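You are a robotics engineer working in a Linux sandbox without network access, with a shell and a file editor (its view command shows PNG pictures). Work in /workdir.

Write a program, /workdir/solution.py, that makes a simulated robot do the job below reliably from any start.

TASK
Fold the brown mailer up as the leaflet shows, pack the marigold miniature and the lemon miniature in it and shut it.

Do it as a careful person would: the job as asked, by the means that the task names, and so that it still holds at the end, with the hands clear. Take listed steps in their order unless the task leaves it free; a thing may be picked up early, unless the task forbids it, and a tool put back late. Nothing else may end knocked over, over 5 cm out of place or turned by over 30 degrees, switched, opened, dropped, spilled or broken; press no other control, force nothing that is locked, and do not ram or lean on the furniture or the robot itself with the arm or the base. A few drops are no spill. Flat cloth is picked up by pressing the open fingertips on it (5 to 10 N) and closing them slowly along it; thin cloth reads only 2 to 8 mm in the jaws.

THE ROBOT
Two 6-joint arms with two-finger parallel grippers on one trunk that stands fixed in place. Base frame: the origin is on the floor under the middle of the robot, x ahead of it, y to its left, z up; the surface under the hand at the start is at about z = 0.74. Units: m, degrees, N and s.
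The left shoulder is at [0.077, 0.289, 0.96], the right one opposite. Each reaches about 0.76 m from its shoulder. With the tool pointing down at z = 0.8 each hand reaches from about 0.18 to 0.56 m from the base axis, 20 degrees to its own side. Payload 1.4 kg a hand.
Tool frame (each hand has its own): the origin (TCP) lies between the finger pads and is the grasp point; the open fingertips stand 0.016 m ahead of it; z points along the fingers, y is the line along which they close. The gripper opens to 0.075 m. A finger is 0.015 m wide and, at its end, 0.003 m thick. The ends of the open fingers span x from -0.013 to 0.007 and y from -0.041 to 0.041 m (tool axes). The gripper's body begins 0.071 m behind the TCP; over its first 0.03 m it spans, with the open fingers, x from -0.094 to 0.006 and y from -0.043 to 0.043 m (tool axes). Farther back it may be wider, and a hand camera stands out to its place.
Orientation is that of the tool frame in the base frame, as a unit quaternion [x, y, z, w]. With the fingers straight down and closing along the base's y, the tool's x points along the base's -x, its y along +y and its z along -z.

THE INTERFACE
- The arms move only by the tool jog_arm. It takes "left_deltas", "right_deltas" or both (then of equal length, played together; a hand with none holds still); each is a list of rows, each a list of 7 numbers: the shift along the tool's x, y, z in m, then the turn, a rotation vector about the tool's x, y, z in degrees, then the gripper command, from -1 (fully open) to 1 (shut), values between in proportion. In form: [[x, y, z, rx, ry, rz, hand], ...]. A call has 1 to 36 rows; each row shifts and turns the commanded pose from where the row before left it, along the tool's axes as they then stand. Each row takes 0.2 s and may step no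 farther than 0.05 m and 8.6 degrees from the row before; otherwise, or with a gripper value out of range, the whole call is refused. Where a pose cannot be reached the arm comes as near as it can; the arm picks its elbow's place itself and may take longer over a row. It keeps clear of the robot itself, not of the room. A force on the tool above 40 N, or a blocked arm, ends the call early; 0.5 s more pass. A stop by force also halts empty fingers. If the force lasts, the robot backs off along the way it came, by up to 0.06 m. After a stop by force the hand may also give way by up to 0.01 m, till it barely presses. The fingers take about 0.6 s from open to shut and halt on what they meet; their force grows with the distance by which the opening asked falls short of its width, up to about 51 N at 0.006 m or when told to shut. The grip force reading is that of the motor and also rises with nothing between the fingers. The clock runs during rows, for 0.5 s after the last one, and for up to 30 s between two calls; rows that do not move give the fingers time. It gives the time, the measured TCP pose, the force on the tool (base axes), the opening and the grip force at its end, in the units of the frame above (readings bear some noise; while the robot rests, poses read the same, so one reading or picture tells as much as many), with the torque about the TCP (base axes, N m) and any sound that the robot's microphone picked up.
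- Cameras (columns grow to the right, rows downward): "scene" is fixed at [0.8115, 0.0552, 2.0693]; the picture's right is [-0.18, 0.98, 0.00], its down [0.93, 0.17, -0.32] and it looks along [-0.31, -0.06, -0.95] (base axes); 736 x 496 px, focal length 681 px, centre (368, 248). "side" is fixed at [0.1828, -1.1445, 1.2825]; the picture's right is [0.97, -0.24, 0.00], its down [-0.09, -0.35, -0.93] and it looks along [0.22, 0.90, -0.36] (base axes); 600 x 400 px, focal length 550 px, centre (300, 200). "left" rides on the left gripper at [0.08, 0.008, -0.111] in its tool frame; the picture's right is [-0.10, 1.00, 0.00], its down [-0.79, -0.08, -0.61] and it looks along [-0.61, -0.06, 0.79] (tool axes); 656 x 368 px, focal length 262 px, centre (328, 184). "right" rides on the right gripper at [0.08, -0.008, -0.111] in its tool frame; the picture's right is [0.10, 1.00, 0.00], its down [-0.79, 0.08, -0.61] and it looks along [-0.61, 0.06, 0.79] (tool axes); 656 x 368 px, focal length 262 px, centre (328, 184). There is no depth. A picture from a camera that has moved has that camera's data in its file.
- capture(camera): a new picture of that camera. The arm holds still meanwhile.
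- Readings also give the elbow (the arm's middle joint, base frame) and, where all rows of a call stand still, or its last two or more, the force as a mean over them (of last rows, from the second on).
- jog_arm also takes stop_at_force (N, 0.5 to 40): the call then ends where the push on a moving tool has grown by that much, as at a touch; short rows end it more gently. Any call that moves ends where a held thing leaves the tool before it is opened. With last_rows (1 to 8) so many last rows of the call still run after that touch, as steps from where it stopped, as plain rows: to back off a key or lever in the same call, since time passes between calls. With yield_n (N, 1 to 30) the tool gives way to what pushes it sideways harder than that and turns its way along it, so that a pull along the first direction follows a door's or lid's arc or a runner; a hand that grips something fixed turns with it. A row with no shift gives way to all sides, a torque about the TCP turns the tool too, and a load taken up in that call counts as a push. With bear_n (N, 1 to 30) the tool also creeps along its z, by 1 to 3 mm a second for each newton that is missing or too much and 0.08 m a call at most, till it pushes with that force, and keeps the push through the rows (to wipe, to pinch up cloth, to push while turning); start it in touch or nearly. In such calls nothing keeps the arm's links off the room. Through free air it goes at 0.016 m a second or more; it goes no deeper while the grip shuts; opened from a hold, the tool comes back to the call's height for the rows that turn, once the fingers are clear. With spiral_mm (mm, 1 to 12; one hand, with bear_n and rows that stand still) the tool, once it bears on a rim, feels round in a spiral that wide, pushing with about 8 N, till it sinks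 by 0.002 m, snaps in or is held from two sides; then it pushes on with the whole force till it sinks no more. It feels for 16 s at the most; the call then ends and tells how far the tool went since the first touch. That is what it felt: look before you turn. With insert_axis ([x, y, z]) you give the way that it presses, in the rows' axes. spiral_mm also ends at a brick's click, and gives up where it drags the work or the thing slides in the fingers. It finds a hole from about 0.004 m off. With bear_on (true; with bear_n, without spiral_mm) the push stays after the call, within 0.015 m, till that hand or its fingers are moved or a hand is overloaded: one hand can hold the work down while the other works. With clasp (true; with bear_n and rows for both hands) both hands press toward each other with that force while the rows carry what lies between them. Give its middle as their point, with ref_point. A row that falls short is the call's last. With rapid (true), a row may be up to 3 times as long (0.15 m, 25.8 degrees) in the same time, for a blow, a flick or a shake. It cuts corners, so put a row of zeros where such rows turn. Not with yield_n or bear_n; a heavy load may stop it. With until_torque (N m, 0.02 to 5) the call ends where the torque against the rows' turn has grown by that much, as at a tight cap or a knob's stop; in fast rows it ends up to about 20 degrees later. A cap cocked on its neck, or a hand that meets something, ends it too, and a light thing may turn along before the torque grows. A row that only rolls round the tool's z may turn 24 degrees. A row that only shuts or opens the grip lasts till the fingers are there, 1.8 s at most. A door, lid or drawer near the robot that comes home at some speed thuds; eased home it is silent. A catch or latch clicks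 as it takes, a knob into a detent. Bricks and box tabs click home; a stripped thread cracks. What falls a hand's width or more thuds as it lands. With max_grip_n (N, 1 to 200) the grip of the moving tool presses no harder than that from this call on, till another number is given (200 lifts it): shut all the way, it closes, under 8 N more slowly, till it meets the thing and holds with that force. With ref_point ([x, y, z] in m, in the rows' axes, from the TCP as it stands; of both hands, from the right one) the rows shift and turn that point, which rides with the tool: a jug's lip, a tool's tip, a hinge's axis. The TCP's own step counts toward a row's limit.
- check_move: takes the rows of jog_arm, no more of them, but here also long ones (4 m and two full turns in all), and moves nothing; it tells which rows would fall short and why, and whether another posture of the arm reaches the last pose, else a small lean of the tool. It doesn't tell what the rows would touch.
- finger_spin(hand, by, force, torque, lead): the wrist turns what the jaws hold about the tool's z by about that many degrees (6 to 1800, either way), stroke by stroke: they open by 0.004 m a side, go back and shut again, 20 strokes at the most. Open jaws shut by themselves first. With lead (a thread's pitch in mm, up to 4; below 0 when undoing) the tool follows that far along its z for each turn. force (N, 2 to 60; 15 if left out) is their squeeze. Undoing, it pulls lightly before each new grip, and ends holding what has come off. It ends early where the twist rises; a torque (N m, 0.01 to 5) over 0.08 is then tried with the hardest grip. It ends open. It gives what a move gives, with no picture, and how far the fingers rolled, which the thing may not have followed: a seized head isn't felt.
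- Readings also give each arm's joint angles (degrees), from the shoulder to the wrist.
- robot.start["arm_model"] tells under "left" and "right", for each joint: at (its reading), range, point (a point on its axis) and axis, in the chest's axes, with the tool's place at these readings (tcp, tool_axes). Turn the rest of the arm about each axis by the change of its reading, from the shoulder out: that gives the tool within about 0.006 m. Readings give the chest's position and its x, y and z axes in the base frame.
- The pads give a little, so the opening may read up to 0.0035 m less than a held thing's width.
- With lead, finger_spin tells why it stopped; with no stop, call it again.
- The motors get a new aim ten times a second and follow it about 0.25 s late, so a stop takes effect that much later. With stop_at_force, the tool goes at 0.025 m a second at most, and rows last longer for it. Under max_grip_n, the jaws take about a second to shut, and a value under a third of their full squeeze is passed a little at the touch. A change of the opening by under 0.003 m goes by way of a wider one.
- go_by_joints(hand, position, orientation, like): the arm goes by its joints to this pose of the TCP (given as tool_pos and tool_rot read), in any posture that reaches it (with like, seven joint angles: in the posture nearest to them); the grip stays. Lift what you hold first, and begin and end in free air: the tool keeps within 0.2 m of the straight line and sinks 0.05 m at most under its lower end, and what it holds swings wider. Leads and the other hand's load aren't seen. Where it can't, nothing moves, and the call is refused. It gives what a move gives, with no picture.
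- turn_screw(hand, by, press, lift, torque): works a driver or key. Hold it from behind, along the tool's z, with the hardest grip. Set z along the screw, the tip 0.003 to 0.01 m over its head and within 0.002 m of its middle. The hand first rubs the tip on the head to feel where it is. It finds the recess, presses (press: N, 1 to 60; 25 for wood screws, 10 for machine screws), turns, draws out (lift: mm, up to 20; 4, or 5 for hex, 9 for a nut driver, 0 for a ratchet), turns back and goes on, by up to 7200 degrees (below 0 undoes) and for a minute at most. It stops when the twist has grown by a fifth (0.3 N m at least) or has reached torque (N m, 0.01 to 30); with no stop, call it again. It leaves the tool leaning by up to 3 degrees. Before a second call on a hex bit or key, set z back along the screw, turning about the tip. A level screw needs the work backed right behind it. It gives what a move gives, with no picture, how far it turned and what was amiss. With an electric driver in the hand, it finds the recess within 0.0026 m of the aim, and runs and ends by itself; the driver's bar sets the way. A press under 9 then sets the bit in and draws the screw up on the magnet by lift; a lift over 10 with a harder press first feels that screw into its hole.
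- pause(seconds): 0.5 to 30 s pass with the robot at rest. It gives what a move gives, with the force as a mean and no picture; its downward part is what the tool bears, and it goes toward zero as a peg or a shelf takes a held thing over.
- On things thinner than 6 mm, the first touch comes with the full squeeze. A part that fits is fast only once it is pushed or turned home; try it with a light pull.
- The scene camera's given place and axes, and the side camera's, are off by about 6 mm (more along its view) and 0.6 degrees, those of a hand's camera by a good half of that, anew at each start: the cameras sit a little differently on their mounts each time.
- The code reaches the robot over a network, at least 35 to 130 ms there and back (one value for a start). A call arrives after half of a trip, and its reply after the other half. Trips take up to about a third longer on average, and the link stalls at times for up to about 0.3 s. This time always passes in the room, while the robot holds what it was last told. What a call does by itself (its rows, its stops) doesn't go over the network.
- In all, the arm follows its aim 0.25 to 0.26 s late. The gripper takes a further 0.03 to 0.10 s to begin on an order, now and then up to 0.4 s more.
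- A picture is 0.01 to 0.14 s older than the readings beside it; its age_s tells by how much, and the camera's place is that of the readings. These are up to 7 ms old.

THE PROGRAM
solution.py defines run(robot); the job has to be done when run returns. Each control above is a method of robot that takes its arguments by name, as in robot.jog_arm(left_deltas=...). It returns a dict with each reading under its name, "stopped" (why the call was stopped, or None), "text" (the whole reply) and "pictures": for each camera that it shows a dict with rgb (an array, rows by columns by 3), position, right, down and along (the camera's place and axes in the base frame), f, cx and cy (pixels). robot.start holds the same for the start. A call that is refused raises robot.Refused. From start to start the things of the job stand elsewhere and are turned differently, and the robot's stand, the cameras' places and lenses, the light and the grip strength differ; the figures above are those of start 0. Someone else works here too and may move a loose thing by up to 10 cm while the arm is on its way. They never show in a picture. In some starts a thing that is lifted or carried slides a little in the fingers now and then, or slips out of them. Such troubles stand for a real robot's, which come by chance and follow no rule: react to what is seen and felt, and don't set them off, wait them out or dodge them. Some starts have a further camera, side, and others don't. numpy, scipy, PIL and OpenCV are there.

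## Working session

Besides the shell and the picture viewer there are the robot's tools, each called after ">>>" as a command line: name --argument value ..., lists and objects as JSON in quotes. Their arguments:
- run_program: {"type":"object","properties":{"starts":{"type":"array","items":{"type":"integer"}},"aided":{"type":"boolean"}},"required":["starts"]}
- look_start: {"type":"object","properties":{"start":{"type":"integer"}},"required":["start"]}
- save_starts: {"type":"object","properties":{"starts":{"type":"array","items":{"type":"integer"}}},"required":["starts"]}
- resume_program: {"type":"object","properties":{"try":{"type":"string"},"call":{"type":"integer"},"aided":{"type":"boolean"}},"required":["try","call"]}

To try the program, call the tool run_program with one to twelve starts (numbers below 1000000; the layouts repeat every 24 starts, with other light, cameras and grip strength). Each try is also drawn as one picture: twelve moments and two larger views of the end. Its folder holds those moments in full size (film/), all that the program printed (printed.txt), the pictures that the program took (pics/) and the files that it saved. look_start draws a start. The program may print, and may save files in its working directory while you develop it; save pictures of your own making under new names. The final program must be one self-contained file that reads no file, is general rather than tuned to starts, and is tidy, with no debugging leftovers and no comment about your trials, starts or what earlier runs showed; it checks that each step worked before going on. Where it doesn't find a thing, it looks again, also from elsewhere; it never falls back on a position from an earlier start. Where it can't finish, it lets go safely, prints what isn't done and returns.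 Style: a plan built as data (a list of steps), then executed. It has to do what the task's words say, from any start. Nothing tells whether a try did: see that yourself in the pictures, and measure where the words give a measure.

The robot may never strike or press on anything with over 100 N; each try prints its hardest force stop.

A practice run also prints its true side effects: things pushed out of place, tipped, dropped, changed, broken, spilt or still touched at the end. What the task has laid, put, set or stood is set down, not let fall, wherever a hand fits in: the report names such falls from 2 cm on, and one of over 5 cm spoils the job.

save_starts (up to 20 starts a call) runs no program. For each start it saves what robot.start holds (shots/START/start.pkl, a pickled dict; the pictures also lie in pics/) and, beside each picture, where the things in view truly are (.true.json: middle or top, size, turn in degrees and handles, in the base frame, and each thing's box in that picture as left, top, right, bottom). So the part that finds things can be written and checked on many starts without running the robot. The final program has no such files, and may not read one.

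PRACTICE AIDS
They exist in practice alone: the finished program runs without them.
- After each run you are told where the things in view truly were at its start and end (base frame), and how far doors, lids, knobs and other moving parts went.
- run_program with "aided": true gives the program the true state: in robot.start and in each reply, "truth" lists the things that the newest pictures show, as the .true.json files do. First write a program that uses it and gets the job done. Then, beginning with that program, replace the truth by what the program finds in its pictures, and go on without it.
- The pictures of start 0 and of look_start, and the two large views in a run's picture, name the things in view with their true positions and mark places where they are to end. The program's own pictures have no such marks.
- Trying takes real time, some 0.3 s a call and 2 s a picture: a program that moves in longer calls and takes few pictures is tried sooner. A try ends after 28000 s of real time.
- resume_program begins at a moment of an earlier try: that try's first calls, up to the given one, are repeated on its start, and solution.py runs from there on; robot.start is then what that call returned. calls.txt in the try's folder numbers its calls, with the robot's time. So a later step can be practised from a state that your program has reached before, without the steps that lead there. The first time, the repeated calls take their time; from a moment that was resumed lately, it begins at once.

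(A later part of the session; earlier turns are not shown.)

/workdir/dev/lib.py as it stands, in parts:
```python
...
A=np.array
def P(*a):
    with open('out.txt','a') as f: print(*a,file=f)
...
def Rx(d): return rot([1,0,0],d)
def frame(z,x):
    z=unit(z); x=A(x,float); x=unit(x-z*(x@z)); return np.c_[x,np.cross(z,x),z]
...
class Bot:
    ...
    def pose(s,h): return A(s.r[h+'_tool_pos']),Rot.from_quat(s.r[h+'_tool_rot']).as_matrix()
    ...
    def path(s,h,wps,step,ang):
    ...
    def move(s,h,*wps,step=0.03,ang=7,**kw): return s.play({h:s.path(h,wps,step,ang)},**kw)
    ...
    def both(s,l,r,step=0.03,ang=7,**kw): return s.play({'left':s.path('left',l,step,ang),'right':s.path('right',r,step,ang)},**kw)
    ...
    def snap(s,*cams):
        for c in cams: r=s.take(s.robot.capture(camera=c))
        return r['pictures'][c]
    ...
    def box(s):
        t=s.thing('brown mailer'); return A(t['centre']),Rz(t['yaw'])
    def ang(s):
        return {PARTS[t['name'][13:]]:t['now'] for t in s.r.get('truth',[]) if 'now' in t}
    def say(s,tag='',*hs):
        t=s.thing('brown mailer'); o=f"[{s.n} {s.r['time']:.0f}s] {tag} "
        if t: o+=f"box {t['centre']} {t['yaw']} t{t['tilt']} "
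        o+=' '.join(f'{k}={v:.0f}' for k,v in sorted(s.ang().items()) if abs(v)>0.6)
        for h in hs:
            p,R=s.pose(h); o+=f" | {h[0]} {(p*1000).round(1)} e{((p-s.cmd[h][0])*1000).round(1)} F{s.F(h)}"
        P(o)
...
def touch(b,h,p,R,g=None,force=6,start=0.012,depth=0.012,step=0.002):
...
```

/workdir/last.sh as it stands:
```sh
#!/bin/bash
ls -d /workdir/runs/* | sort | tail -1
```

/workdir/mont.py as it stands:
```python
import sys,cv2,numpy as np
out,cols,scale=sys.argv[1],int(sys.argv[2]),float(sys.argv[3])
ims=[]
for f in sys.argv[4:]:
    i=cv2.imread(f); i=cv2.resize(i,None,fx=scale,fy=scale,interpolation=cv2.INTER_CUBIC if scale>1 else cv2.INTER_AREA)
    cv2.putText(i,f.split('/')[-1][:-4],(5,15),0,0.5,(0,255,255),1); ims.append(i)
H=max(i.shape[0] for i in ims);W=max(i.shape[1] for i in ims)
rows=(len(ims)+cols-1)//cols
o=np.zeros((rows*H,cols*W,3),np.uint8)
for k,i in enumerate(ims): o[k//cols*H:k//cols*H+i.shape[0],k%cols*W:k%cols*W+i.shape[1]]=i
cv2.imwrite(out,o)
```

```bash
cd /workdir; R=$(./last.sh); cut -c1-220 $R/out.txt; P=$R/pics; python3 mont.py v/a.jpg 3 0.8 $(ls $P/*_right.png $P/*_side.png | grep -v 000_)
```

```text
   >> ["right hand out of reach, approached as far as the arm can: row 18 (row 18: the arm would meet the robot's body; short by 0.021 m and 0.0 degrees)"]
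[19 26s] under box [0.356, -0.001, 0.741] -81.0 t0  | r [222.7 -64.7 776.7] e[0. 0. 0.] F[0.4 0.  3.5]
   >> ["right hand out of reach, approached as far as the arm can: row 3 (row 3: the arm would meet the robot's body; short by 0.005 m and 0.0 degrees)"]
[22 28s] th0 box [0.356, -0.001, 0.741] -81.0 t0  | r [227.2 -60.7 772.5] e[0. 0. 0.] F[-4.4 -3.1  4.3]
   >> ["right hand out of reach, approached as far as the arm can: row 1 (row 1: the arm would meet the robot's body; short by 0.005 m and 0.0 degrees)"]
[23 29s] th10 box [0.356, -0.001, 0.741] -81.0 t0  | r [227.4 -60.5 772.6] e[0. 0. 0.] F[-2.8 -2.4  3.8]
[24 31s] th20 box [0.356, -0.001, 0.741] -81.0 t0  | r [268.7 -54.8 762.9] e[ 2.3 -1.1  1.5] F[-3.4 -1.9  1.8]
[25 32s] th30 box [0.356, -0.001, 0.741] -81.0 t0  | r [272.9 -52.  769.4] e[4.5 1.4 1.2] F[-1.6  0.6 -4.9]
[28 35s]    back box [0.356, -0.001, 0.741] -81.0 t0  | r [258.3 -53.  761. ] e[12.2  3.9  4.6] F[ 4.3  1.9 -1.5]
[29 38s] th45 box [0.356, -0.001, 0.741] -81.0 t0  | r [277.6 -50.3 778.7] e[4.2 2.3 1.3] F[-0.2  0.7 -5.3]
[30 42s]    back box [0.355, -0.002, 0.741] -82.0 t0  | r [258.9 -52.3 760.9] e[12.8  4.6  4.5] F[ 4.2  0.7 -0.7]
[31 45s] th60 box [0.355, -0.002, 0.741] -82.0 t0  | r [284.9 -48.7 785.9] e[4.2 2.7 0.9] F[-1.2  1.8 -4.9]
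[32 49s]    back box [0.354, -0.002, 0.741] -82.0 t0  | r [257.1 -52.  761. ] e[11.   4.9  4.6] F[ 3.9  1.5 -1.9]
[33 52s] th75 box [0.354, -0.002, 0.741] -82.0 t0  | r [294.2 -47.8 792.1] e[4.6 2.2 1.6] F[-1.   1.3 -4.1]
[34 56s] th90 box [0.354, -0.002, 0.741] -82.0 t0  | r [304.1 -44.6 795.7] e[4.5 3.8 2.3] F[-5.4 -2.2  2. ]
[37 60s]    back box [0.354, -0.002, 0.741] -82.0 t0  | r [271.7 -51.5 770.8] e[2.6 1.7 0.9] F[ 1.4 -0.7  4.5]
[38 63s] th105 box [0.354, -0.002, 0.741] -82.0 t0  | r [314.6 -43.9 796.9] e[4.5 2.8 3.3] F[-4.  -2.5  1.8]
[39 67s] th120 box [0.354, -0.002, 0.741] -82.0 t0  | r [324.2 -42.  794. ] e[4.  3.1 3. ] F[-4.3 -2.4  1.2]
[40 70s]    back box [0.354, -0.002, 0.741] -82.0 t0  | r [283.4 -49.8 786.2] e[1.2 1.4 0. ] F[ 4.8  0.9 -1.5]
[41 73s] th135 box [0.354, -0.002, 0.741] -82.0 t0  | r [333.3 -41.  788.7] e[4.  2.7 2.8] F[-4.5 -2.7  1.2]
[42 77s] th150 box [0.354, -0.002, 0.741] -82.0 t0  | r [338.5 -41.3 780.8] e[1.7 1.2 2.2] F[-4.  -2.9  1.7]
[45 80s]    back box [0.354, -0.002, 0.741] -82.0 t0  | r [302.1 -46.2 792.9] e[ 0.6  1.9 -0.7] F[ 4.5  2.  -3. ]
[46 86s]  box [0.354, -0.002, 0.741] -82.0 t0 
[47 91s]  box [0.354, -0.002, 0.741] -82.0 t0 
[48 97s]  box [0.354, -0.002, 0.741] -82.0 t0 
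```

View /workdir/v/a.jpg

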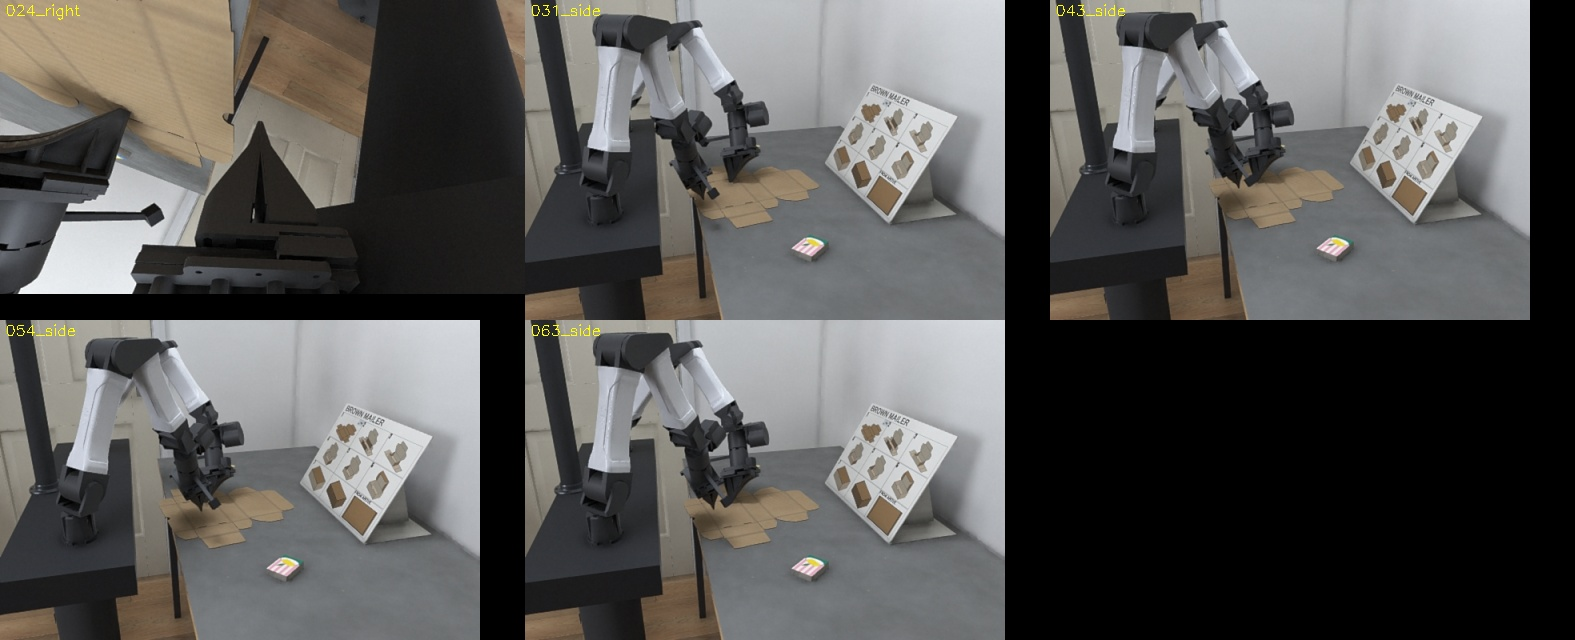

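```bash
cd /workdir
cat > solution.py <<'E'
import sys; sys.path.insert(0,'/workdir/dev')
from lib import *
def run(robot):
    k=int(os.getcwd().split('start')[-1])//24
    b=Bot(robot)
    b.both([([0.3,0.4,0.95],D,1)],[([0.3,-0.4,0.95],D,1)])
    b.snap('scene'); c,B=b.box(); c[2]=0.74
    W=lambda u,v,z:c+B@A([u,v,z])/1000
    RL=frame([0.1,-0.6,-1],[-0.7,0.7,0])
    touch(b,'left',W(-40,10,16),RL,g=1,force=13); b.say('hold','left')
    V=[(55,-5,5,16),(55,-12,5,16),(55,-20,5,16),(90,-5,5,16),(90,-15,5,16),(55,-12,5,26),(55,-12,9,20),(90,-15,5,26),(55,5,5,20),(75,-12,5,35),(55,-12,4,10)]
    for psi,be,f,over in V:
        R=B@Rx(be)@frame([0,0,-1],[np.sin(np.radians(psi)),np.cos(np.radians(psi)),0])
        tip=lambda v,z:(W(65,v,z)-R@A([0.005,0,0.016]),R)
        z0=1000*touch(b,'right',*tip(-118,0),force=f,start=0.008)
        b.move('right',tip(-110+over,z0),step=0.005); o=f'psi{psi} be{be} f{f} over{over} z0={z0:.1f} '
        def st():
            e=1000*(b.pose('right')[0]-b.cmd['right'][0]); return '(F%.1f e%.0f %.0f) '%(b.ang().get('F',-99),e@B[:,1],e[2])
        o+=st()
        for z in (8,14,19):
            b.move('right',tip(-110+over,z0+z),step=0.003); o+=st()
        b.move('right',tip(-130,z0+19)); o+=st()
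        P(o)
        if b.ang().get('F',0)>2.5:
            touch(b,'right',*tip(-95,0),force=6); b.move('right',tip(-95,15),tip(-118,15))
E
```

```text
(no output)
```

>>> run_program --starts '[0,24]' --aided true

```text
start 0: the program ran to its end; ended at 122 s after 95 calls; force stops 1, the hardest at 42 N; side effects: mailer is still touched; picture: runs/013_start0/film.png
truly, at the start (base frame, m): brown mailer middle [0.407, 0.022, 0.741], turned -76.0 degrees; marigold miniature middle [0.483, 0.322, 0.748], turned -43.0 degrees; brown mailer inside top [0.411, 0.023, 0.742], turned -76.0 degrees; lemon miniature middle [0.482, -0.346, 0.748], turned 129.0 degrees; brown mailer left front ear middle [0.304, 0.111, 0.741], turned to -0.0 degrees (shut 90.0, open 0.0); brown mailer left outer wall middle [0.379, 0.136, 0.741], turned to -0.0 degrees (shut 90.0, open 0.0); brown mailer left wall top middle [0.372, 0.165, 0.741], turned to 0.0 degrees (shut 90.0, open 0.0); brown mailer left inner wall middle [0.365, 0.193, 0.741], turned to 0.0 degrees (shut 90.0, open 0.0); brown mailer front wall middle [0.329, 0.002, 0.741], turned to 0.0 degrees (shut 90.0, open 0.0); brown mailer left back ear middle [0.457, 0.149, 0.741], turned to 0.0 degrees (shut 90.0, open 0.0); brown mailer back wall middle [0.485, 0.041, 0.741], turned to -0.0 degrees (shut 90.0, open 0.0); brown mailer right front ear middle [0.358, -0.106, 0.741], turned to -0.0 degrees (shut 90.0, open 0.0); brown mailer left lid wing middle [0.539, 0.16, 0.741], turned to 0.0 degrees (shut 90.0, open 0.0); brown mailer right outer wall middle [0.436, -0.093, 0.741], turned to -0.0 degrees (shut 90.0, open 0.0); brown mailer lid middle [0.562, 0.061, 0.741], turned to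 -0.0 degrees (shut 90.0, open 0.0); brown mailer right wall top middle [0.443, -0.121, 0.741], turned to 0.0 degrees (shut 90.0, open 0.0)
truly, at the end (base frame, m): brown mailer middle [0.418, 0.019, 0.741], turned -69.0 degrees; marigold miniature middle [0.483, 0.322, 0.748], turned -43.0 degrees; brown mailer inside top [0.422, 0.02, 0.742], turned -69.0 degrees; lemon miniature middle [0.482, -0.346, 0.748], turned 129.0 degrees; brown mailer left outer wall middle [0.377, 0.129, 0.741], turned to 0.0 degrees (shut 90.0, open 0.0); brown mailer back wall middle [0.494, 0.047, 0.741], turned to 0.0 degrees (shut 90.0, open 0.0); brown mailer left back ear middle [0.453, 0.151, 0.741], turned to 0.0 degrees (shut 90.0, open 0.0); brown mailer front wall middle [0.343, -0.01, 0.741], turned to 0.0 degrees (shut 90.0, open 0.0); brown mailer left wall top middle [0.366, 0.156, 0.741], turned to -0.0 degrees (shut 90.0, open 0.0); brown mailer right front ear middle [0.384, -0.114, 0.741], turned to 0.1 degrees (shut 90.0, open 0.0); brown mailer left front ear middle [0.305, 0.095, 0.741], turned to 0.0 degrees (shut 90.0, open 0.0); brown mailer left inner wall middle [0.356, 0.183, 0.741], turned to -0.0 degrees (shut 90.0, open 0.0); brown mailer lid middle [0.568, 0.075, 0.741], turned to -0.0 degrees (shut 90.0, open 0.0); brown mailer left lid wing middle [0.533, 0.172, 0.741], turned to 0.0 degrees (shut 90.0, open 0.0); brown mailer right outer wall middle [0.46, -0.092, 0.741], turned to 0.0 degrees (shut 90.0, open 0.0); brown mailer right back ear middle [0.532, -0.058, 0.741], turned to 0.0 degrees (shut 90.0, open 0.0)
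truly, parts that move: brown mailer left front ear turns from 90 (shut) to 0 (open) degrees: -0 at the start, -0 to -0 on the way, 0 at the end; brown mailer left outer wall turns from 90 (shut) to 0 (open) degrees: -0 at the start, -0 to -0 on the way, 0 at the end; brown mailer left wall top turns from 90 (shut) to 0 (open) degrees: 0 at the start, 0 to 0 on the way, -0 at the end; brown mailer left inner wall turns from 90 (shut) to 0 (open) degrees: 0 at the start, 0 to 0 on the way, -0 at the end; brown mailer front wall turns from 90 (shut) to 0 (open) degrees: 0 at the start, 0 to 1.2 on the way, 0 at the end; brown mailer left back ear turns from 90 (shut) to 0 (open) degrees: 0 at the start, 0 to 0 on the way, 0 at the end; brown mailer back wall turns from 90 (shut) to 0 (open) degrees: -0 at the start, -0 to -0 on the way, 0 at the end; brown mailer right front ear turns from 90 (shut) to 0 (open) degrees: -0 at the start, -0 to 0.1 on the way, 0.1 at the end

start 24: the program ran to its end; ended at 108 s after 95 calls; force stops 0; side effects: mailer is still touched; picture: runs/013_start24/film.png
truly, at the start (base frame, m): brown mailer middle [0.407, 0.022, 0.741], turned -76.0 degrees; marigold miniature middle [0.483, 0.322, 0.748], turned -43.0 degrees; brown mailer inside top [0.411, 0.023, 0.742], turned -76.0 degrees; lemon miniature middle [0.482, -0.346, 0.748], turned 129.0 degrees; brown mailer right front ear middle [0.358, -0.106, 0.741], turned to -0.0 degrees (shut 90.0, open 0.0); brown mailer front wall middle [0.329, 0.002, 0.741], turned to 0.0 degrees (shut 90.0, open 0.0); brown mailer right outer wall middle [0.436, -0.093, 0.741], turned to -0.0 degrees (shut 90.0, open 0.0); brown mailer right wall top middle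 [0.443, -0.121, 0.741], turned to 0.0 degrees (shut 90.0, open 0.0); brown mailer right inner wall middle [0.45, -0.149, 0.741], turned to 0.0 degrees (shut 90.0, open 0.0); brown mailer right back ear middle [0.511, -0.067, 0.741], turned to 0.0 degrees (shut 90.0, open 0.0); brown mailer left front ear middle [0.304, 0.111, 0.741], turned to -0.0 degrees (shut 90.0, open 0.0); brown mailer back wall middle [0.485, 0.041, 0.741], turned to -0.0 degrees (shut 90.0, open 0.0); brown mailer left outer wall middle [0.379, 0.136, 0.741], turned to -0.0 degrees (shut 90.0, open 0.0); brown mailer left wall top middle [0.372, 0.165, 0.741], turned to 0.0 degrees (shut 90.0, open 0.0); brown mailer right lid wing middle [0.589, -0.038, 0.741], turned to 0.0 degrees (shut 90.0, open 0.0); brown mailer left back ear middle [0.457, 0.149, 0.741], turned to 0.0 degrees (shut 90.0, open 0.0)
truly, at the end (base frame, m): brown mailer middle [0.42, 0.019, 0.741], turned -68.0 degrees; marigold miniature middle [0.483, 0.322, 0.748], turned -43.0 degrees; brown mailer inside top [0.424, 0.02, 0.742], turned -68.0 degrees; lemon miniature middle [0.482, -0.346, 0.748], turned 129.0 degrees; brown mailer left outer wall middle [0.377, 0.128, 0.741], turned to 0.0 degrees (shut 90.0, open 0.0); brown mailer front wall middle [0.345, -0.011, 0.741], turned to 0.3 degrees (shut 90.0, open 0.0); brown mailer back wall middle [0.495, 0.048, 0.741], turned to 0.0 degrees (shut 90.0, open 0.0); brown mailer left back ear middle [0.452, 0.152, 0.741], turned to 0.0 degrees (shut 90.0, open 0.0); brown mailer left wall top middle [0.366, 0.156, 0.741], turned to -0.0 degrees (shut 90.0, open 0.0); brown mailer right front ear middle [0.388, -0.114, 0.741], turned to 0.0 degrees (shut 90.0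, open 0.0); brown mailer left front ear middle [0.306, 0.094, 0.741], turned to 0.1 degrees (shut 90.0, open 0.0); brown mailer left inner wall middle [0.355, 0.183, 0.741], turned to -0.0 degrees (shut 90.0, open 0.0); brown mailer lid middle [0.569, 0.078, 0.741], turned to -0.0 degrees (shut 90.0, open 0.0); brown mailer left lid wing middle [0.532, 0.174, 0.741], turned to 0.0 degrees (shut 90.0, open 0.0); brown mailer right outer wall middle [0.463, -0.091, 0.741], turned to 0.0 degrees (shut 90.0, open 0.0); brown mailer right back ear middle [0.534, -0.056, 0.741], turned to 0.0 degrees (shut 90.0, open 0.0)
truly, parts that move: brown mailer right front ear turns from 90 (shut) to 0 (open) degrees: -0 at the start, -0 to -0 on the way, 0 at the end; brown mailer front wall turns from 90 (shut) to 0 (open) degrees: 0 at the start, 0 to 5.7 on the way, 0.3 at the end; brown mailer right outer wall turns from 90 (shut) to 0 (open) degrees: -0 at the start, -0 to 0.1 on the way, 0 at the end; brown mailer right wall top turns from 90 (shut) to 0 (open) degrees: 0 at the start, 0 to 0 on the way, -0 at the end; brown mailer right inner wall turns from 90 (shut) to 0 (open) degrees: 0 at the start, 0 to 0 on the way, -0 at the end; brown mailer right back ear turns from 90 (shut) to 0 (open) degrees: 0 at the start, 0 to 0 on the way, 0 at the end; brown mailer left front ear turns from 90 (shut) to 0 (open) degrees: -0 at the start, -0 to 0.1 on the way, 0.1 at the end; brown mailer back wall turns from 90 (shut) to 0 (open) degrees: -0 at the start, -0 to -0 on the way, 0 at the end
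```

```bash
cd /workdir; cut -c1-220 runs/013*/out.txt
```

```text
[5 8s] hold box [0.407, 0.022, 0.741] -76.0 t0  | l [405.1  64.3 764. ] e[-1.9  1.1  4.8] F[-4.1  5.1 13.2]
psi55 be-5 f5 over16 z0=-1.0 (F0.0 e-20 3) (F0.0 e-9 -1) (F0.0 e-2 -2) (F0.0 e-1 -3) (F0.0 e-3 -1) 
psi55 be-12 f5 over16 z0=-2.0 (F0.0 e-18 4) (F0.0 e-13 -1) (F0.0 e-4 -3) (F0.0 e-1 -3) (F0.0 e-3 -0) 
psi55 be-20 f5 over16 z0=-1.0 (F0.0 e-13 4) (F0.0 e-8 -1) (F0.0 e-2 -3) (F0.0 e-0 -3) (F0.0 e-3 -1) 
psi90 be-5 f5 over16 z0=-1.0 (F0.0 e-14 3) (F1.2 e-12 -3) (F0.1 e-6 -2) (F0.1 e-1 -3) (F0.1 e-2 -2) 
   >> ['right hand out of reach, approached as far as the arm can: row 2 (row 2: the arm would meet the other arm; short by 0.005 m and 0.0 degrees)']
   >> ['right hand out of reach, approached as far as the arm can: row 3 (row 3: the arm would meet the other arm; short by 0.003 m and 0.0 degrees)']
   >> ['right hand out of reach, approached as far as the arm can: row 1 (row 1: the arm would meet the other arm; short by 0.003 m and 0.0 degrees)']
   >> ['right hand out of reach, approached as far as the arm can: row 8 (row 8: the arm would meet the other arm; short by 0.003 m and 0.0 degrees)']
psi90 be-15 f5 over16 z0=-1.0 (F0.1 e0 0) (F0.1 e0 0) (F0.1 e0 0) (F0.1 e0 0) (F0.1 e2 -5) 
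psi55 be-12 f5 over26 z0=3.0 (F0.0 e-15 -1) (F0.0 e-2 -5) (F0.0 e3 -6) (F0.0 e3 -7) (F0.0 e1 -4) 
psi55 be-12 f9 over20 z0=0.4 (F0.0 e-20 2) (F0.0 e-8 -5) (F0.0 e-0 -5) (F0.0 e2 -6) (F0.0 e1 -5) 
   >> ['right hand out of reach, approached as far as the arm can: row 2 (row 2: the arm would meet the other arm; short by 0.005 m and 0.0 degrees)']
psi90 be-15 f5 over26 z0=3.0 (F0.0 e0 0) (F0.0 e-29 -9) (F0.0 e-28 -13) (F0.0 e-26 -15) (F0.0 e-28 -13) 
   STOP: stopped in row 4 (right hand): the force on the tool passed its limit at 42 N (the readings are from after the stop); the commanded pose is now the measured one
   >> ['stops so far: 1, the hardest at 42 N', 'stopped in row 4 (right hand): the force on the tool passed its limit at 42 N (the readings are from after the stop); the commanded pose is now the measured one']
   >> ['stops so far: 1, the hardest at 42 N']
   >> ['stops so far: 1, the hardest at 42 N']
   >> ['stops so far: 1, the hardest at 42 N']
   >> ['stops so far: 1, the hardest at 42 N']
psi55 be5 f5 over20 z0=3.0 (F0.0 e0 0) (F0.0 e-1 -3) (F0.0 e-0 -6) (F0.0 e-1 -6) (F0.0 e-2 -6) 
   >> ['stops so far: 1, the hardest at 42 N']
   >> ['stops so far: 1, the hardest at 42 N']
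   >> ['right hand out of reach, approached as far as the arm can: row 7 (row 7: the arm would meet the other arm; short by 0.004 m and 0.0 degrees)', 'stops so far: 1, the hardest at 42 N']
   >> ['stops so far: 1, the hardest at 42 N']
   >> ['stops so far: 1, the hardest at 42 N']
   >> ['stops so far: 1, the hardest at 42 N']
   >> ['stops so far: 1, the hardest at 42 N']
psi75 be-12 f5 over35 z0=3.0 (F0.0 e0 0) (F-0.0 e-23 -9) (F-0.0 e-20 -12) (F0.0 e-16 -14) (F0.0 e-16 -12) 
   >> ['stops so far: 1, the hardest at 42 N']
   >> ['stops so far: 1, the hardest at 42 N']
   >> ['stops so far: 1, the hardest at 42 N']
   >> ['stops so far: 1, the hardest at 42 N']
   >> ['stops so far: 1, the hardest at 42 N']
   >> ['stops so far: 1, the hardest at 42 N']
   >> ['stops so far: 1, the hardest at 42 N']
psi55 be-12 f4 over10 z0=3.0 (F0.0 e-31 -2) (F0.0 e-31 -9) (F0.0 e-18 -13) (F0.0 e-14 -14) (F0.0 e-16 -12) 
[6 9s] hold box [0.407, 0.022, 0.741] -76.0 t0  | l [405.8  63.8 763.9] e[-1.2  0.6  6. ] F[ 0.7  3.2 13.5]
psi55 be-5 f5 over16 z0=-2.0 (F0.0 e-21 4) (F0.0 e-14 -3) (F0.0 e-3 -2) (F0.0 e-1 -2) (F0.0 e-1 -1) 
psi55 be-12 f5 over16 z0=-1.0 (F0.0 e-13 3) (F0.0 e-5 -1) (F0.0 e-1 -2) (F0.0 e-1 -3) (F0.0 e-2 1) 
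psi55 be-20 f5 over16 z0=-1.0 (F0.0 e-13 4) (F0.0 e-9 -1) (F0.0 e-3 -3) (F0.0 e-0 -3) (F0.0 e-3 -0) 
psi90 be-5 f5 over16 z0=-2.0 (F0.0 e-14 4) (F0.5 e-12 -3) (F5.7 e-11 -4) (F0.2 e-3 -3) (F0.2 e-0 -0) 
   >> ['right hand out of reach, approached as far as the arm can: row 2 (row 2: the arm would meet the other arm; short by 0.006 m and 0.0 degrees)']
   >> ['right hand out of reach, approached as far as the arm can: row 2 (row 2: the arm would meet the other arm; short by 0.003 m and 0.0 degrees)']
   >> ['right hand out of reach, approached as far as the arm can: row 1 (row 1: the arm would meet the other arm; short by 0.003 m and 0.0 degrees)']
psi90 be-15 f5 over16 z0=-1.0 (F0.1 e0 0) (F0.1 e0 0) (F0.1 e0 0) (F0.0 e-1 -6) (F0.0 e-5 -7) 
psi55 be-12 f5 over26 z0=3.0 (F0.0 e-31 -1) (F-0.0 e-20 -8) (F0.0 e-7 -9) (F0.0 e-4 -10) (F0.0 e-3 -7) 
psi55 be-12 f9 over20 z0=3.0 (F0.0 e-25 -1) (F0.0 e-15 -8) (F0.0 e-7 -10) (F0.0 e-3 -10) (F0.0 e-3 -8) 
   >> ['right hand out of reach, approached as far as the arm can: row 3 (row 3: the arm would meet the other arm; short by 0.005 m and 0.0 degrees)']
   >> ['right hand out of reach, approached as far as the arm can: row 4 (row 4: the arm would meet the other arm; short by 0.004 m and 0.0 degrees)']
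   >> ['right hand out of reach, approached as far as the arm can: row 1 (row 1: the arm would meet the other arm; short by 0.003 m and 0.0 degrees)']
   >> ['right hand out of reach, approached as far as the arm can: row 1 (row 1: the arm would meet the other arm; short by 0.003 m and 0.0 degrees)']
psi90 be-15 f5 over26 z0=3.0 (F0.0 e0 0) (F0.0 e0 0) (F0.0 e0 0) (F0.0 e0 0) (F0.0 e4 -7) 
psi55 be5 f5 over20 z0=3.0 (F0.0 e-21 -2) (F0.0 e-20 -9) (F0.0 e-1 -8) (F0.0 e3 -7) (F0.0 e1 -8) 
psi75 be-12 f5 over35 z0=3.0 (F0.0 e-16 -1) (F1.4 e-15 -6) (F0.3 e0 -6) (F0.3 e2 -8) (F0.3 e1 -4) 
psi55 be-12 f4 over10 z0=3.0 (F0.3 e-10 -1) (F0.3 e0 -7) (F0.3 e3 -8) (F0.3 e4 -8) (F0.3 e2 -6) 
```

```bash
cd /workdir; cat dev/lib.py; cat solution.py; ls; ls runs
```

```text
import numpy as np, time, pickle, json, os
from scipy.spatial.transform import Rotation as Rot
np.set_printoptions(precision=4,suppress=True,linewidth=200)
A=np.array
def P(*a):
    with open('out.txt','a') as f: print(*a,file=f)
def loadlog(d):
    o=[]
    with open(d+'/log.pkl','rb') as f:
        while True:
            try: o.append(pickle.load(f))
            except EOFError: return o
HANDS=('left','right')
SG={'left':1,'right':-1}
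LIM=A([[-148,173],[-88,118],[2,175],[-88,88],[2,178],[-118,118]],float)
def unit(v): v=A(v,float); return v/np.linalg.norm(v)
def rot(axis,deg): return Rot.from_rotvec(unit(axis)*np.radians(deg)).as_matrix()
def Rz(d): return rot([0,0,1],d)
def Ry(d): return rot([0,1,0],d)
def Rx(d): return rot([1,0,0],d)
def frame(z,x):
    z=unit(z); x=A(x,float); x=unit(x-z*(x@z)); return np.c_[x,np.cross(z,x),z]
def rv(R): return np.degrees(Rot.from_matrix(R).as_rotvec())
def fk(h,q,chain=False):
    s=SG[h]; R=Rz(-s*q[0]); p=A([0.06,s*0.3,0.96])+R@[0.02,0,0]; C=[p]
    R=R@Ry(q[1]); p=p+R@[0,0,0.264]; C.append(p)
    R=R@Ry(q[2]); p=p+R@[-0.06,0,0.245]; C.append(p)
    R=R@Ry(q[3]); p=p+R@[0,0,0.0733]; C.append(p)
    R=R@Rx(-(q[4]-90)*s)@Rz(-s*q[5]); p=p+R@[0.044,0,0.167]
    return (p,R,C) if chain else (p,R)
def ik(h,p,R):
    "joint angles, and the least margin to a limit in degrees (below 0: out of reach)"
    s=SG[h]; w=A(p)-R@[0.044,0,0.167]-[0.06,s*0.3,0.96]
    az=np.degrees(np.arctan2(w[1],w[0])); Ra=Rz(-az)@R; z=Ra[:,2]
    t5=np.degrees(np.arcsin(-z[1])); ph=np.degrees(np.arctan2(z[0],z[2]))%360
    M=(Ry(ph)@Rx(t5)).T@Ra; t6=np.degrees(np.arctan2(M[1,0],M[0,0]))
    r=np.hypot(w[0],w[1])-0.02-0.0733*np.sin(np.radians(ph)); hh=w[2]-0.0733*np.cos(np.radians(ph))
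    a,b=0.264,np.hypot(0.06,0.245); d=np.hypot(r,hh)
    c=(d*d-a*a-b*b)/(2*a*b); e=np.arccos(np.clip(c,-1,1))
    q2=np.degrees(np.arctan2(r,hh)-np.arctan2(b*np.sin(e),a+b*np.cos(e))); q3=np.degrees(e+np.arctan2(0.06,0.245))
    q=A([-s*az,q2,q3,ph-q2-q3,90-s*t5,-s*t6])
    m=min((q-LIM[:,0]).min(),(LIM[:,1]-q).min(),(a+b-d)*1000)
    return q,m
def interp(p0,R0,p1,R1,t):
    return p0+(p1-p0)*t, R0@Rot.from_rotvec(Rot.from_matrix(R0.T@R1).as_rotvec()*t).as_matrix()
PARTS={'front wall':'F','back wall':'B','lid':'L','tuck flap':'T','left front ear':'lfe','right front ear':'rfe','left back ear':'lbe','right back ear':'rbe','left outer wall':'lo','left wall top':'lt','left inner wall':'li','right outer wall':'ro','right wall top':'rt','right inner wall':'ri','left lid wing':'lw','right lid wing':'rw'}
class Bot:
    def __init__(s,robot,state=None):
        s.robot=robot; s.r=dict(robot.start); s.n=0
        if 'left_tool_pos' not in s.r: s.r.update(robot.pause(seconds=0.5))
        s.cmd={h:s.pose(h) for h in HANDS}; s.g={h:(1-2*s.r[h+'_opening']/0.075) if s.r[h+'_opening']>0.002 else 1 for h in HANDS}
        s.g={h:float(np.clip(g,-1,1)) for h,g in s.g.items()}
        if state:
            run,n=state; e=[e for e in loadlog('/workdir/runs/'+run) if e['n']==n][0]; s.cmd=e['cmd']; s.n=n
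            if 'g' in e: s.g=e['g']
    def pose(s,h): return A(s.r[h+'_tool_pos']),Rot.from_quat(s.r[h+'_tool_rot']).as_matrix()
    def F(s,h): return A(s.r[h+'_ft_force'])
    def take(s,r):
        s.r.update(r); s.n+=1
        if r.get('stopped'): P('   STOP:',r['stopped'])
        e={k:v for k,v in r.items() if k not in('pictures','text')}; e['cmd']=dict(s.cmd); e['n']=s.n; e['g']=dict(s.g)
        with open('log.pkl','ab') as f: pickle.dump(e,f)
        extra=[l for l in r['text'].split('\n') if not l.startswith(('time','left_','right_','chest','truth','taken')) and 'joints allow' not in l]
        if extra: P('   >>',extra)
        return r
    def path(s,h,wps,step,ang):
        p,R=s.cmd[h]; g=s.g[h]; out=[]
        for w in wps:
            p1=A(w[0],float) if w[0] is not None else p; R1=w[1] if len(w)>1 and w[1] is not None else R
            if len(w)>2 and w[2] is not None: g=w[2]
            n=int(max(1,np.ceil(np.linalg.norm(p1-p)/step-1e-6),np.ceil(np.linalg.norm(rv(R.T@R1))/ang-1e-6)))
            for i in range(1,n+1): out.append((*interp(p,R,p1,R1,i/n),g))
            p,R=p1,R1
        return out
    def play(s,paths,**kw):
        n=max(len(v) for v in paths.values())
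        paths={h:v+[v[-1]]*(n-len(v)) for h,v in paths.items()}
        for h,v in paths.items():
            m=min((ik(h,p,R)[1],i) for i,(p,R,g) in enumerate(v))
            if m[0]<0: P('   UNREACHABLE',h,m,v[m[1]][0],ik(h,*v[m[1]][:2])[0].round(0))
        for k in range(0,n,36):
            args={}
            for h,v in paths.items():
                p,R=s.cmd[h]; rows=[]
                for p1,R1,g in v[k:k+36]:
                    rows.append([float(x) for x in (*R.T@(p1-p),*rv(R.T@R1),g)]); p,R=p1,R1
                args[h+'_deltas']=rows; s.cmd[h]=(p,R); s.g[h]=g
            r=s.take(s.robot.jog_arm(**args,**kw))
            if r['stopped'] or 'out of reach' in r['text']:
                for h in paths: s.cmd[h]=s.pose(h)
                break
        return r
    def move(s,h,*wps,step=0.03,ang=7,**kw): return s.play({h:s.path(h,wps,step,ang)},**kw)
    def go(s,h,p=None,R=None,g=None,**kw): return s.move(h,(p,R,g),**kw)
    def both(s,l,r,step=0.03,ang=7,**kw): return s.play({'left':s.path('left',l,step,ang),'right':s.path('right',r,step,ang)},**kw)
    def by(s,h,d,**kw): return s.go(h,s.cmd[h][0]+A(d),**kw)
    def snap(s,*cams):
        for c in cams: r=s.take(s.robot.capture(camera=c))
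        return r['pictures'][c]
    def thing(s,name):
        for t in s.r.get('truth',[]):
            if t['name']==name: return t
    def box(s):
        t=s.thing('brown mailer'); return A(t['centre']),Rz(t['yaw'])
    def ang(s):
        return {PARTS[t['name'][13:]]:t['now'] for t in s.r.get('truth',[]) if 'now' in t}
    def say(s,tag='',*hs):
        t=s.thing('brown mailer'); o=f"[{s.n} {s.r['time']:.0f}s] {tag} "
        if t: o+=f"box {t['centre']} {t['yaw']} t{t['tilt']} "
        o+=' '.join(f'{k}={v:.0f}' for k,v in sorted(s.ang().items()) if abs(v)>0.6)
        for h in hs:
            p,R=s.pose(h); o+=f" | {h[0]} {(p*1000).round(1)} e{((p-s.cmd[h][0])*1000).round(1)} F{s.F(h)}"
        P(o)
D=frame([0,0,-1],[-1,0,0])
def touch(b,h,p,R,g=None,force=6,start=0.012,depth=0.012,step=0.002):
    "lower the TCP toward p until the upward force passes force"
    p=A(p,float); b.move(h,(p+[0,0,start+0.015],R,g),(p+[0,0,start],))
    z=start-0.005
    while z>-depth:
        b.go(h,p+[0,0,z]); f=b.F(h)[2]
        if f>force: break
        z-=step if f<4 else max(0.001,(force+0.5-f)/1800)
    return z
import sys; sys.path.insert(0,'/workdir/dev')
from lib import *
def run(robot):
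    k=int(os.getcwd().split('start')[-1])//24
    b=Bot(robot)
    b.both([([0.3,0.4,0.95],D,1)],[([0.3,-0.4,0.95],D,1)])
    b.snap('scene'); c,B=b.box(); c[2]=0.74
    W=lambda u,v,z:c+B@A([u,v,z])/1000
    RL=frame([0.1,-0.6,-1],[-0.7,0.7,0])
    touch(b,'left',W(-40,10,16),RL,g=1,force=13); b.say('hold','left')
    V=[(55,-5,5,16),(55,-12,5,16),(55,-20,5,16),(90,-5,5,16),(90,-15,5,16),(55,-12,5,26),(55,-12,9,20),(90,-15,5,26),(55,5,5,20),(75,-12,5,35),(55,-12,4,10)]
    for psi,be,f,over in V:
        R=B@Rx(be)@frame([0,0,-1],[np.sin(np.radians(psi)),np.cos(np.radians(psi)),0])
        tip=lambda v,z:(W(65,v,z)-R@A([0.005,0,0.016]),R)
        z0=1000*touch(b,'right',*tip(-118,0),force=f,start=0.008)
        b.move('right',tip(-110+over,z0),step=0.005); o=f'psi{psi} be{be} f{f} over{over} z0={z0:.1f} '
        def st():
            e=1000*(b.pose('right')[0]-b.cmd['right'][0]); return '(F%.1f e%.0f %.0f) '%(b.ang().get('F',-99),e@B[:,1],e[2])
        o+=st()
        for z in (8,14,19):
            b.move('right',tip(-110+over,z0+z),step=0.003); o+=st()
        b.move('right',tip(-130,z0+19)); o+=st()
        P(o)
        if b.ang().get('F',0)>2.5:
            touch(b,'right',*tip(-95,0),force=6); b.move('right',tip(-95,15),tip(-118,15))
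dev
fitarm.py
fitkp.py
geo.py
last.sh
mont.py
pics
runs
shots
solution.py
start0
survey.py
top.py
v
003_start0
004_start0
005_start0
006_start0
006_start24
006_start48
007_start0
008_start0
009_start0
010_start0
011_start0
012_start0
013_start0
013_start24
```

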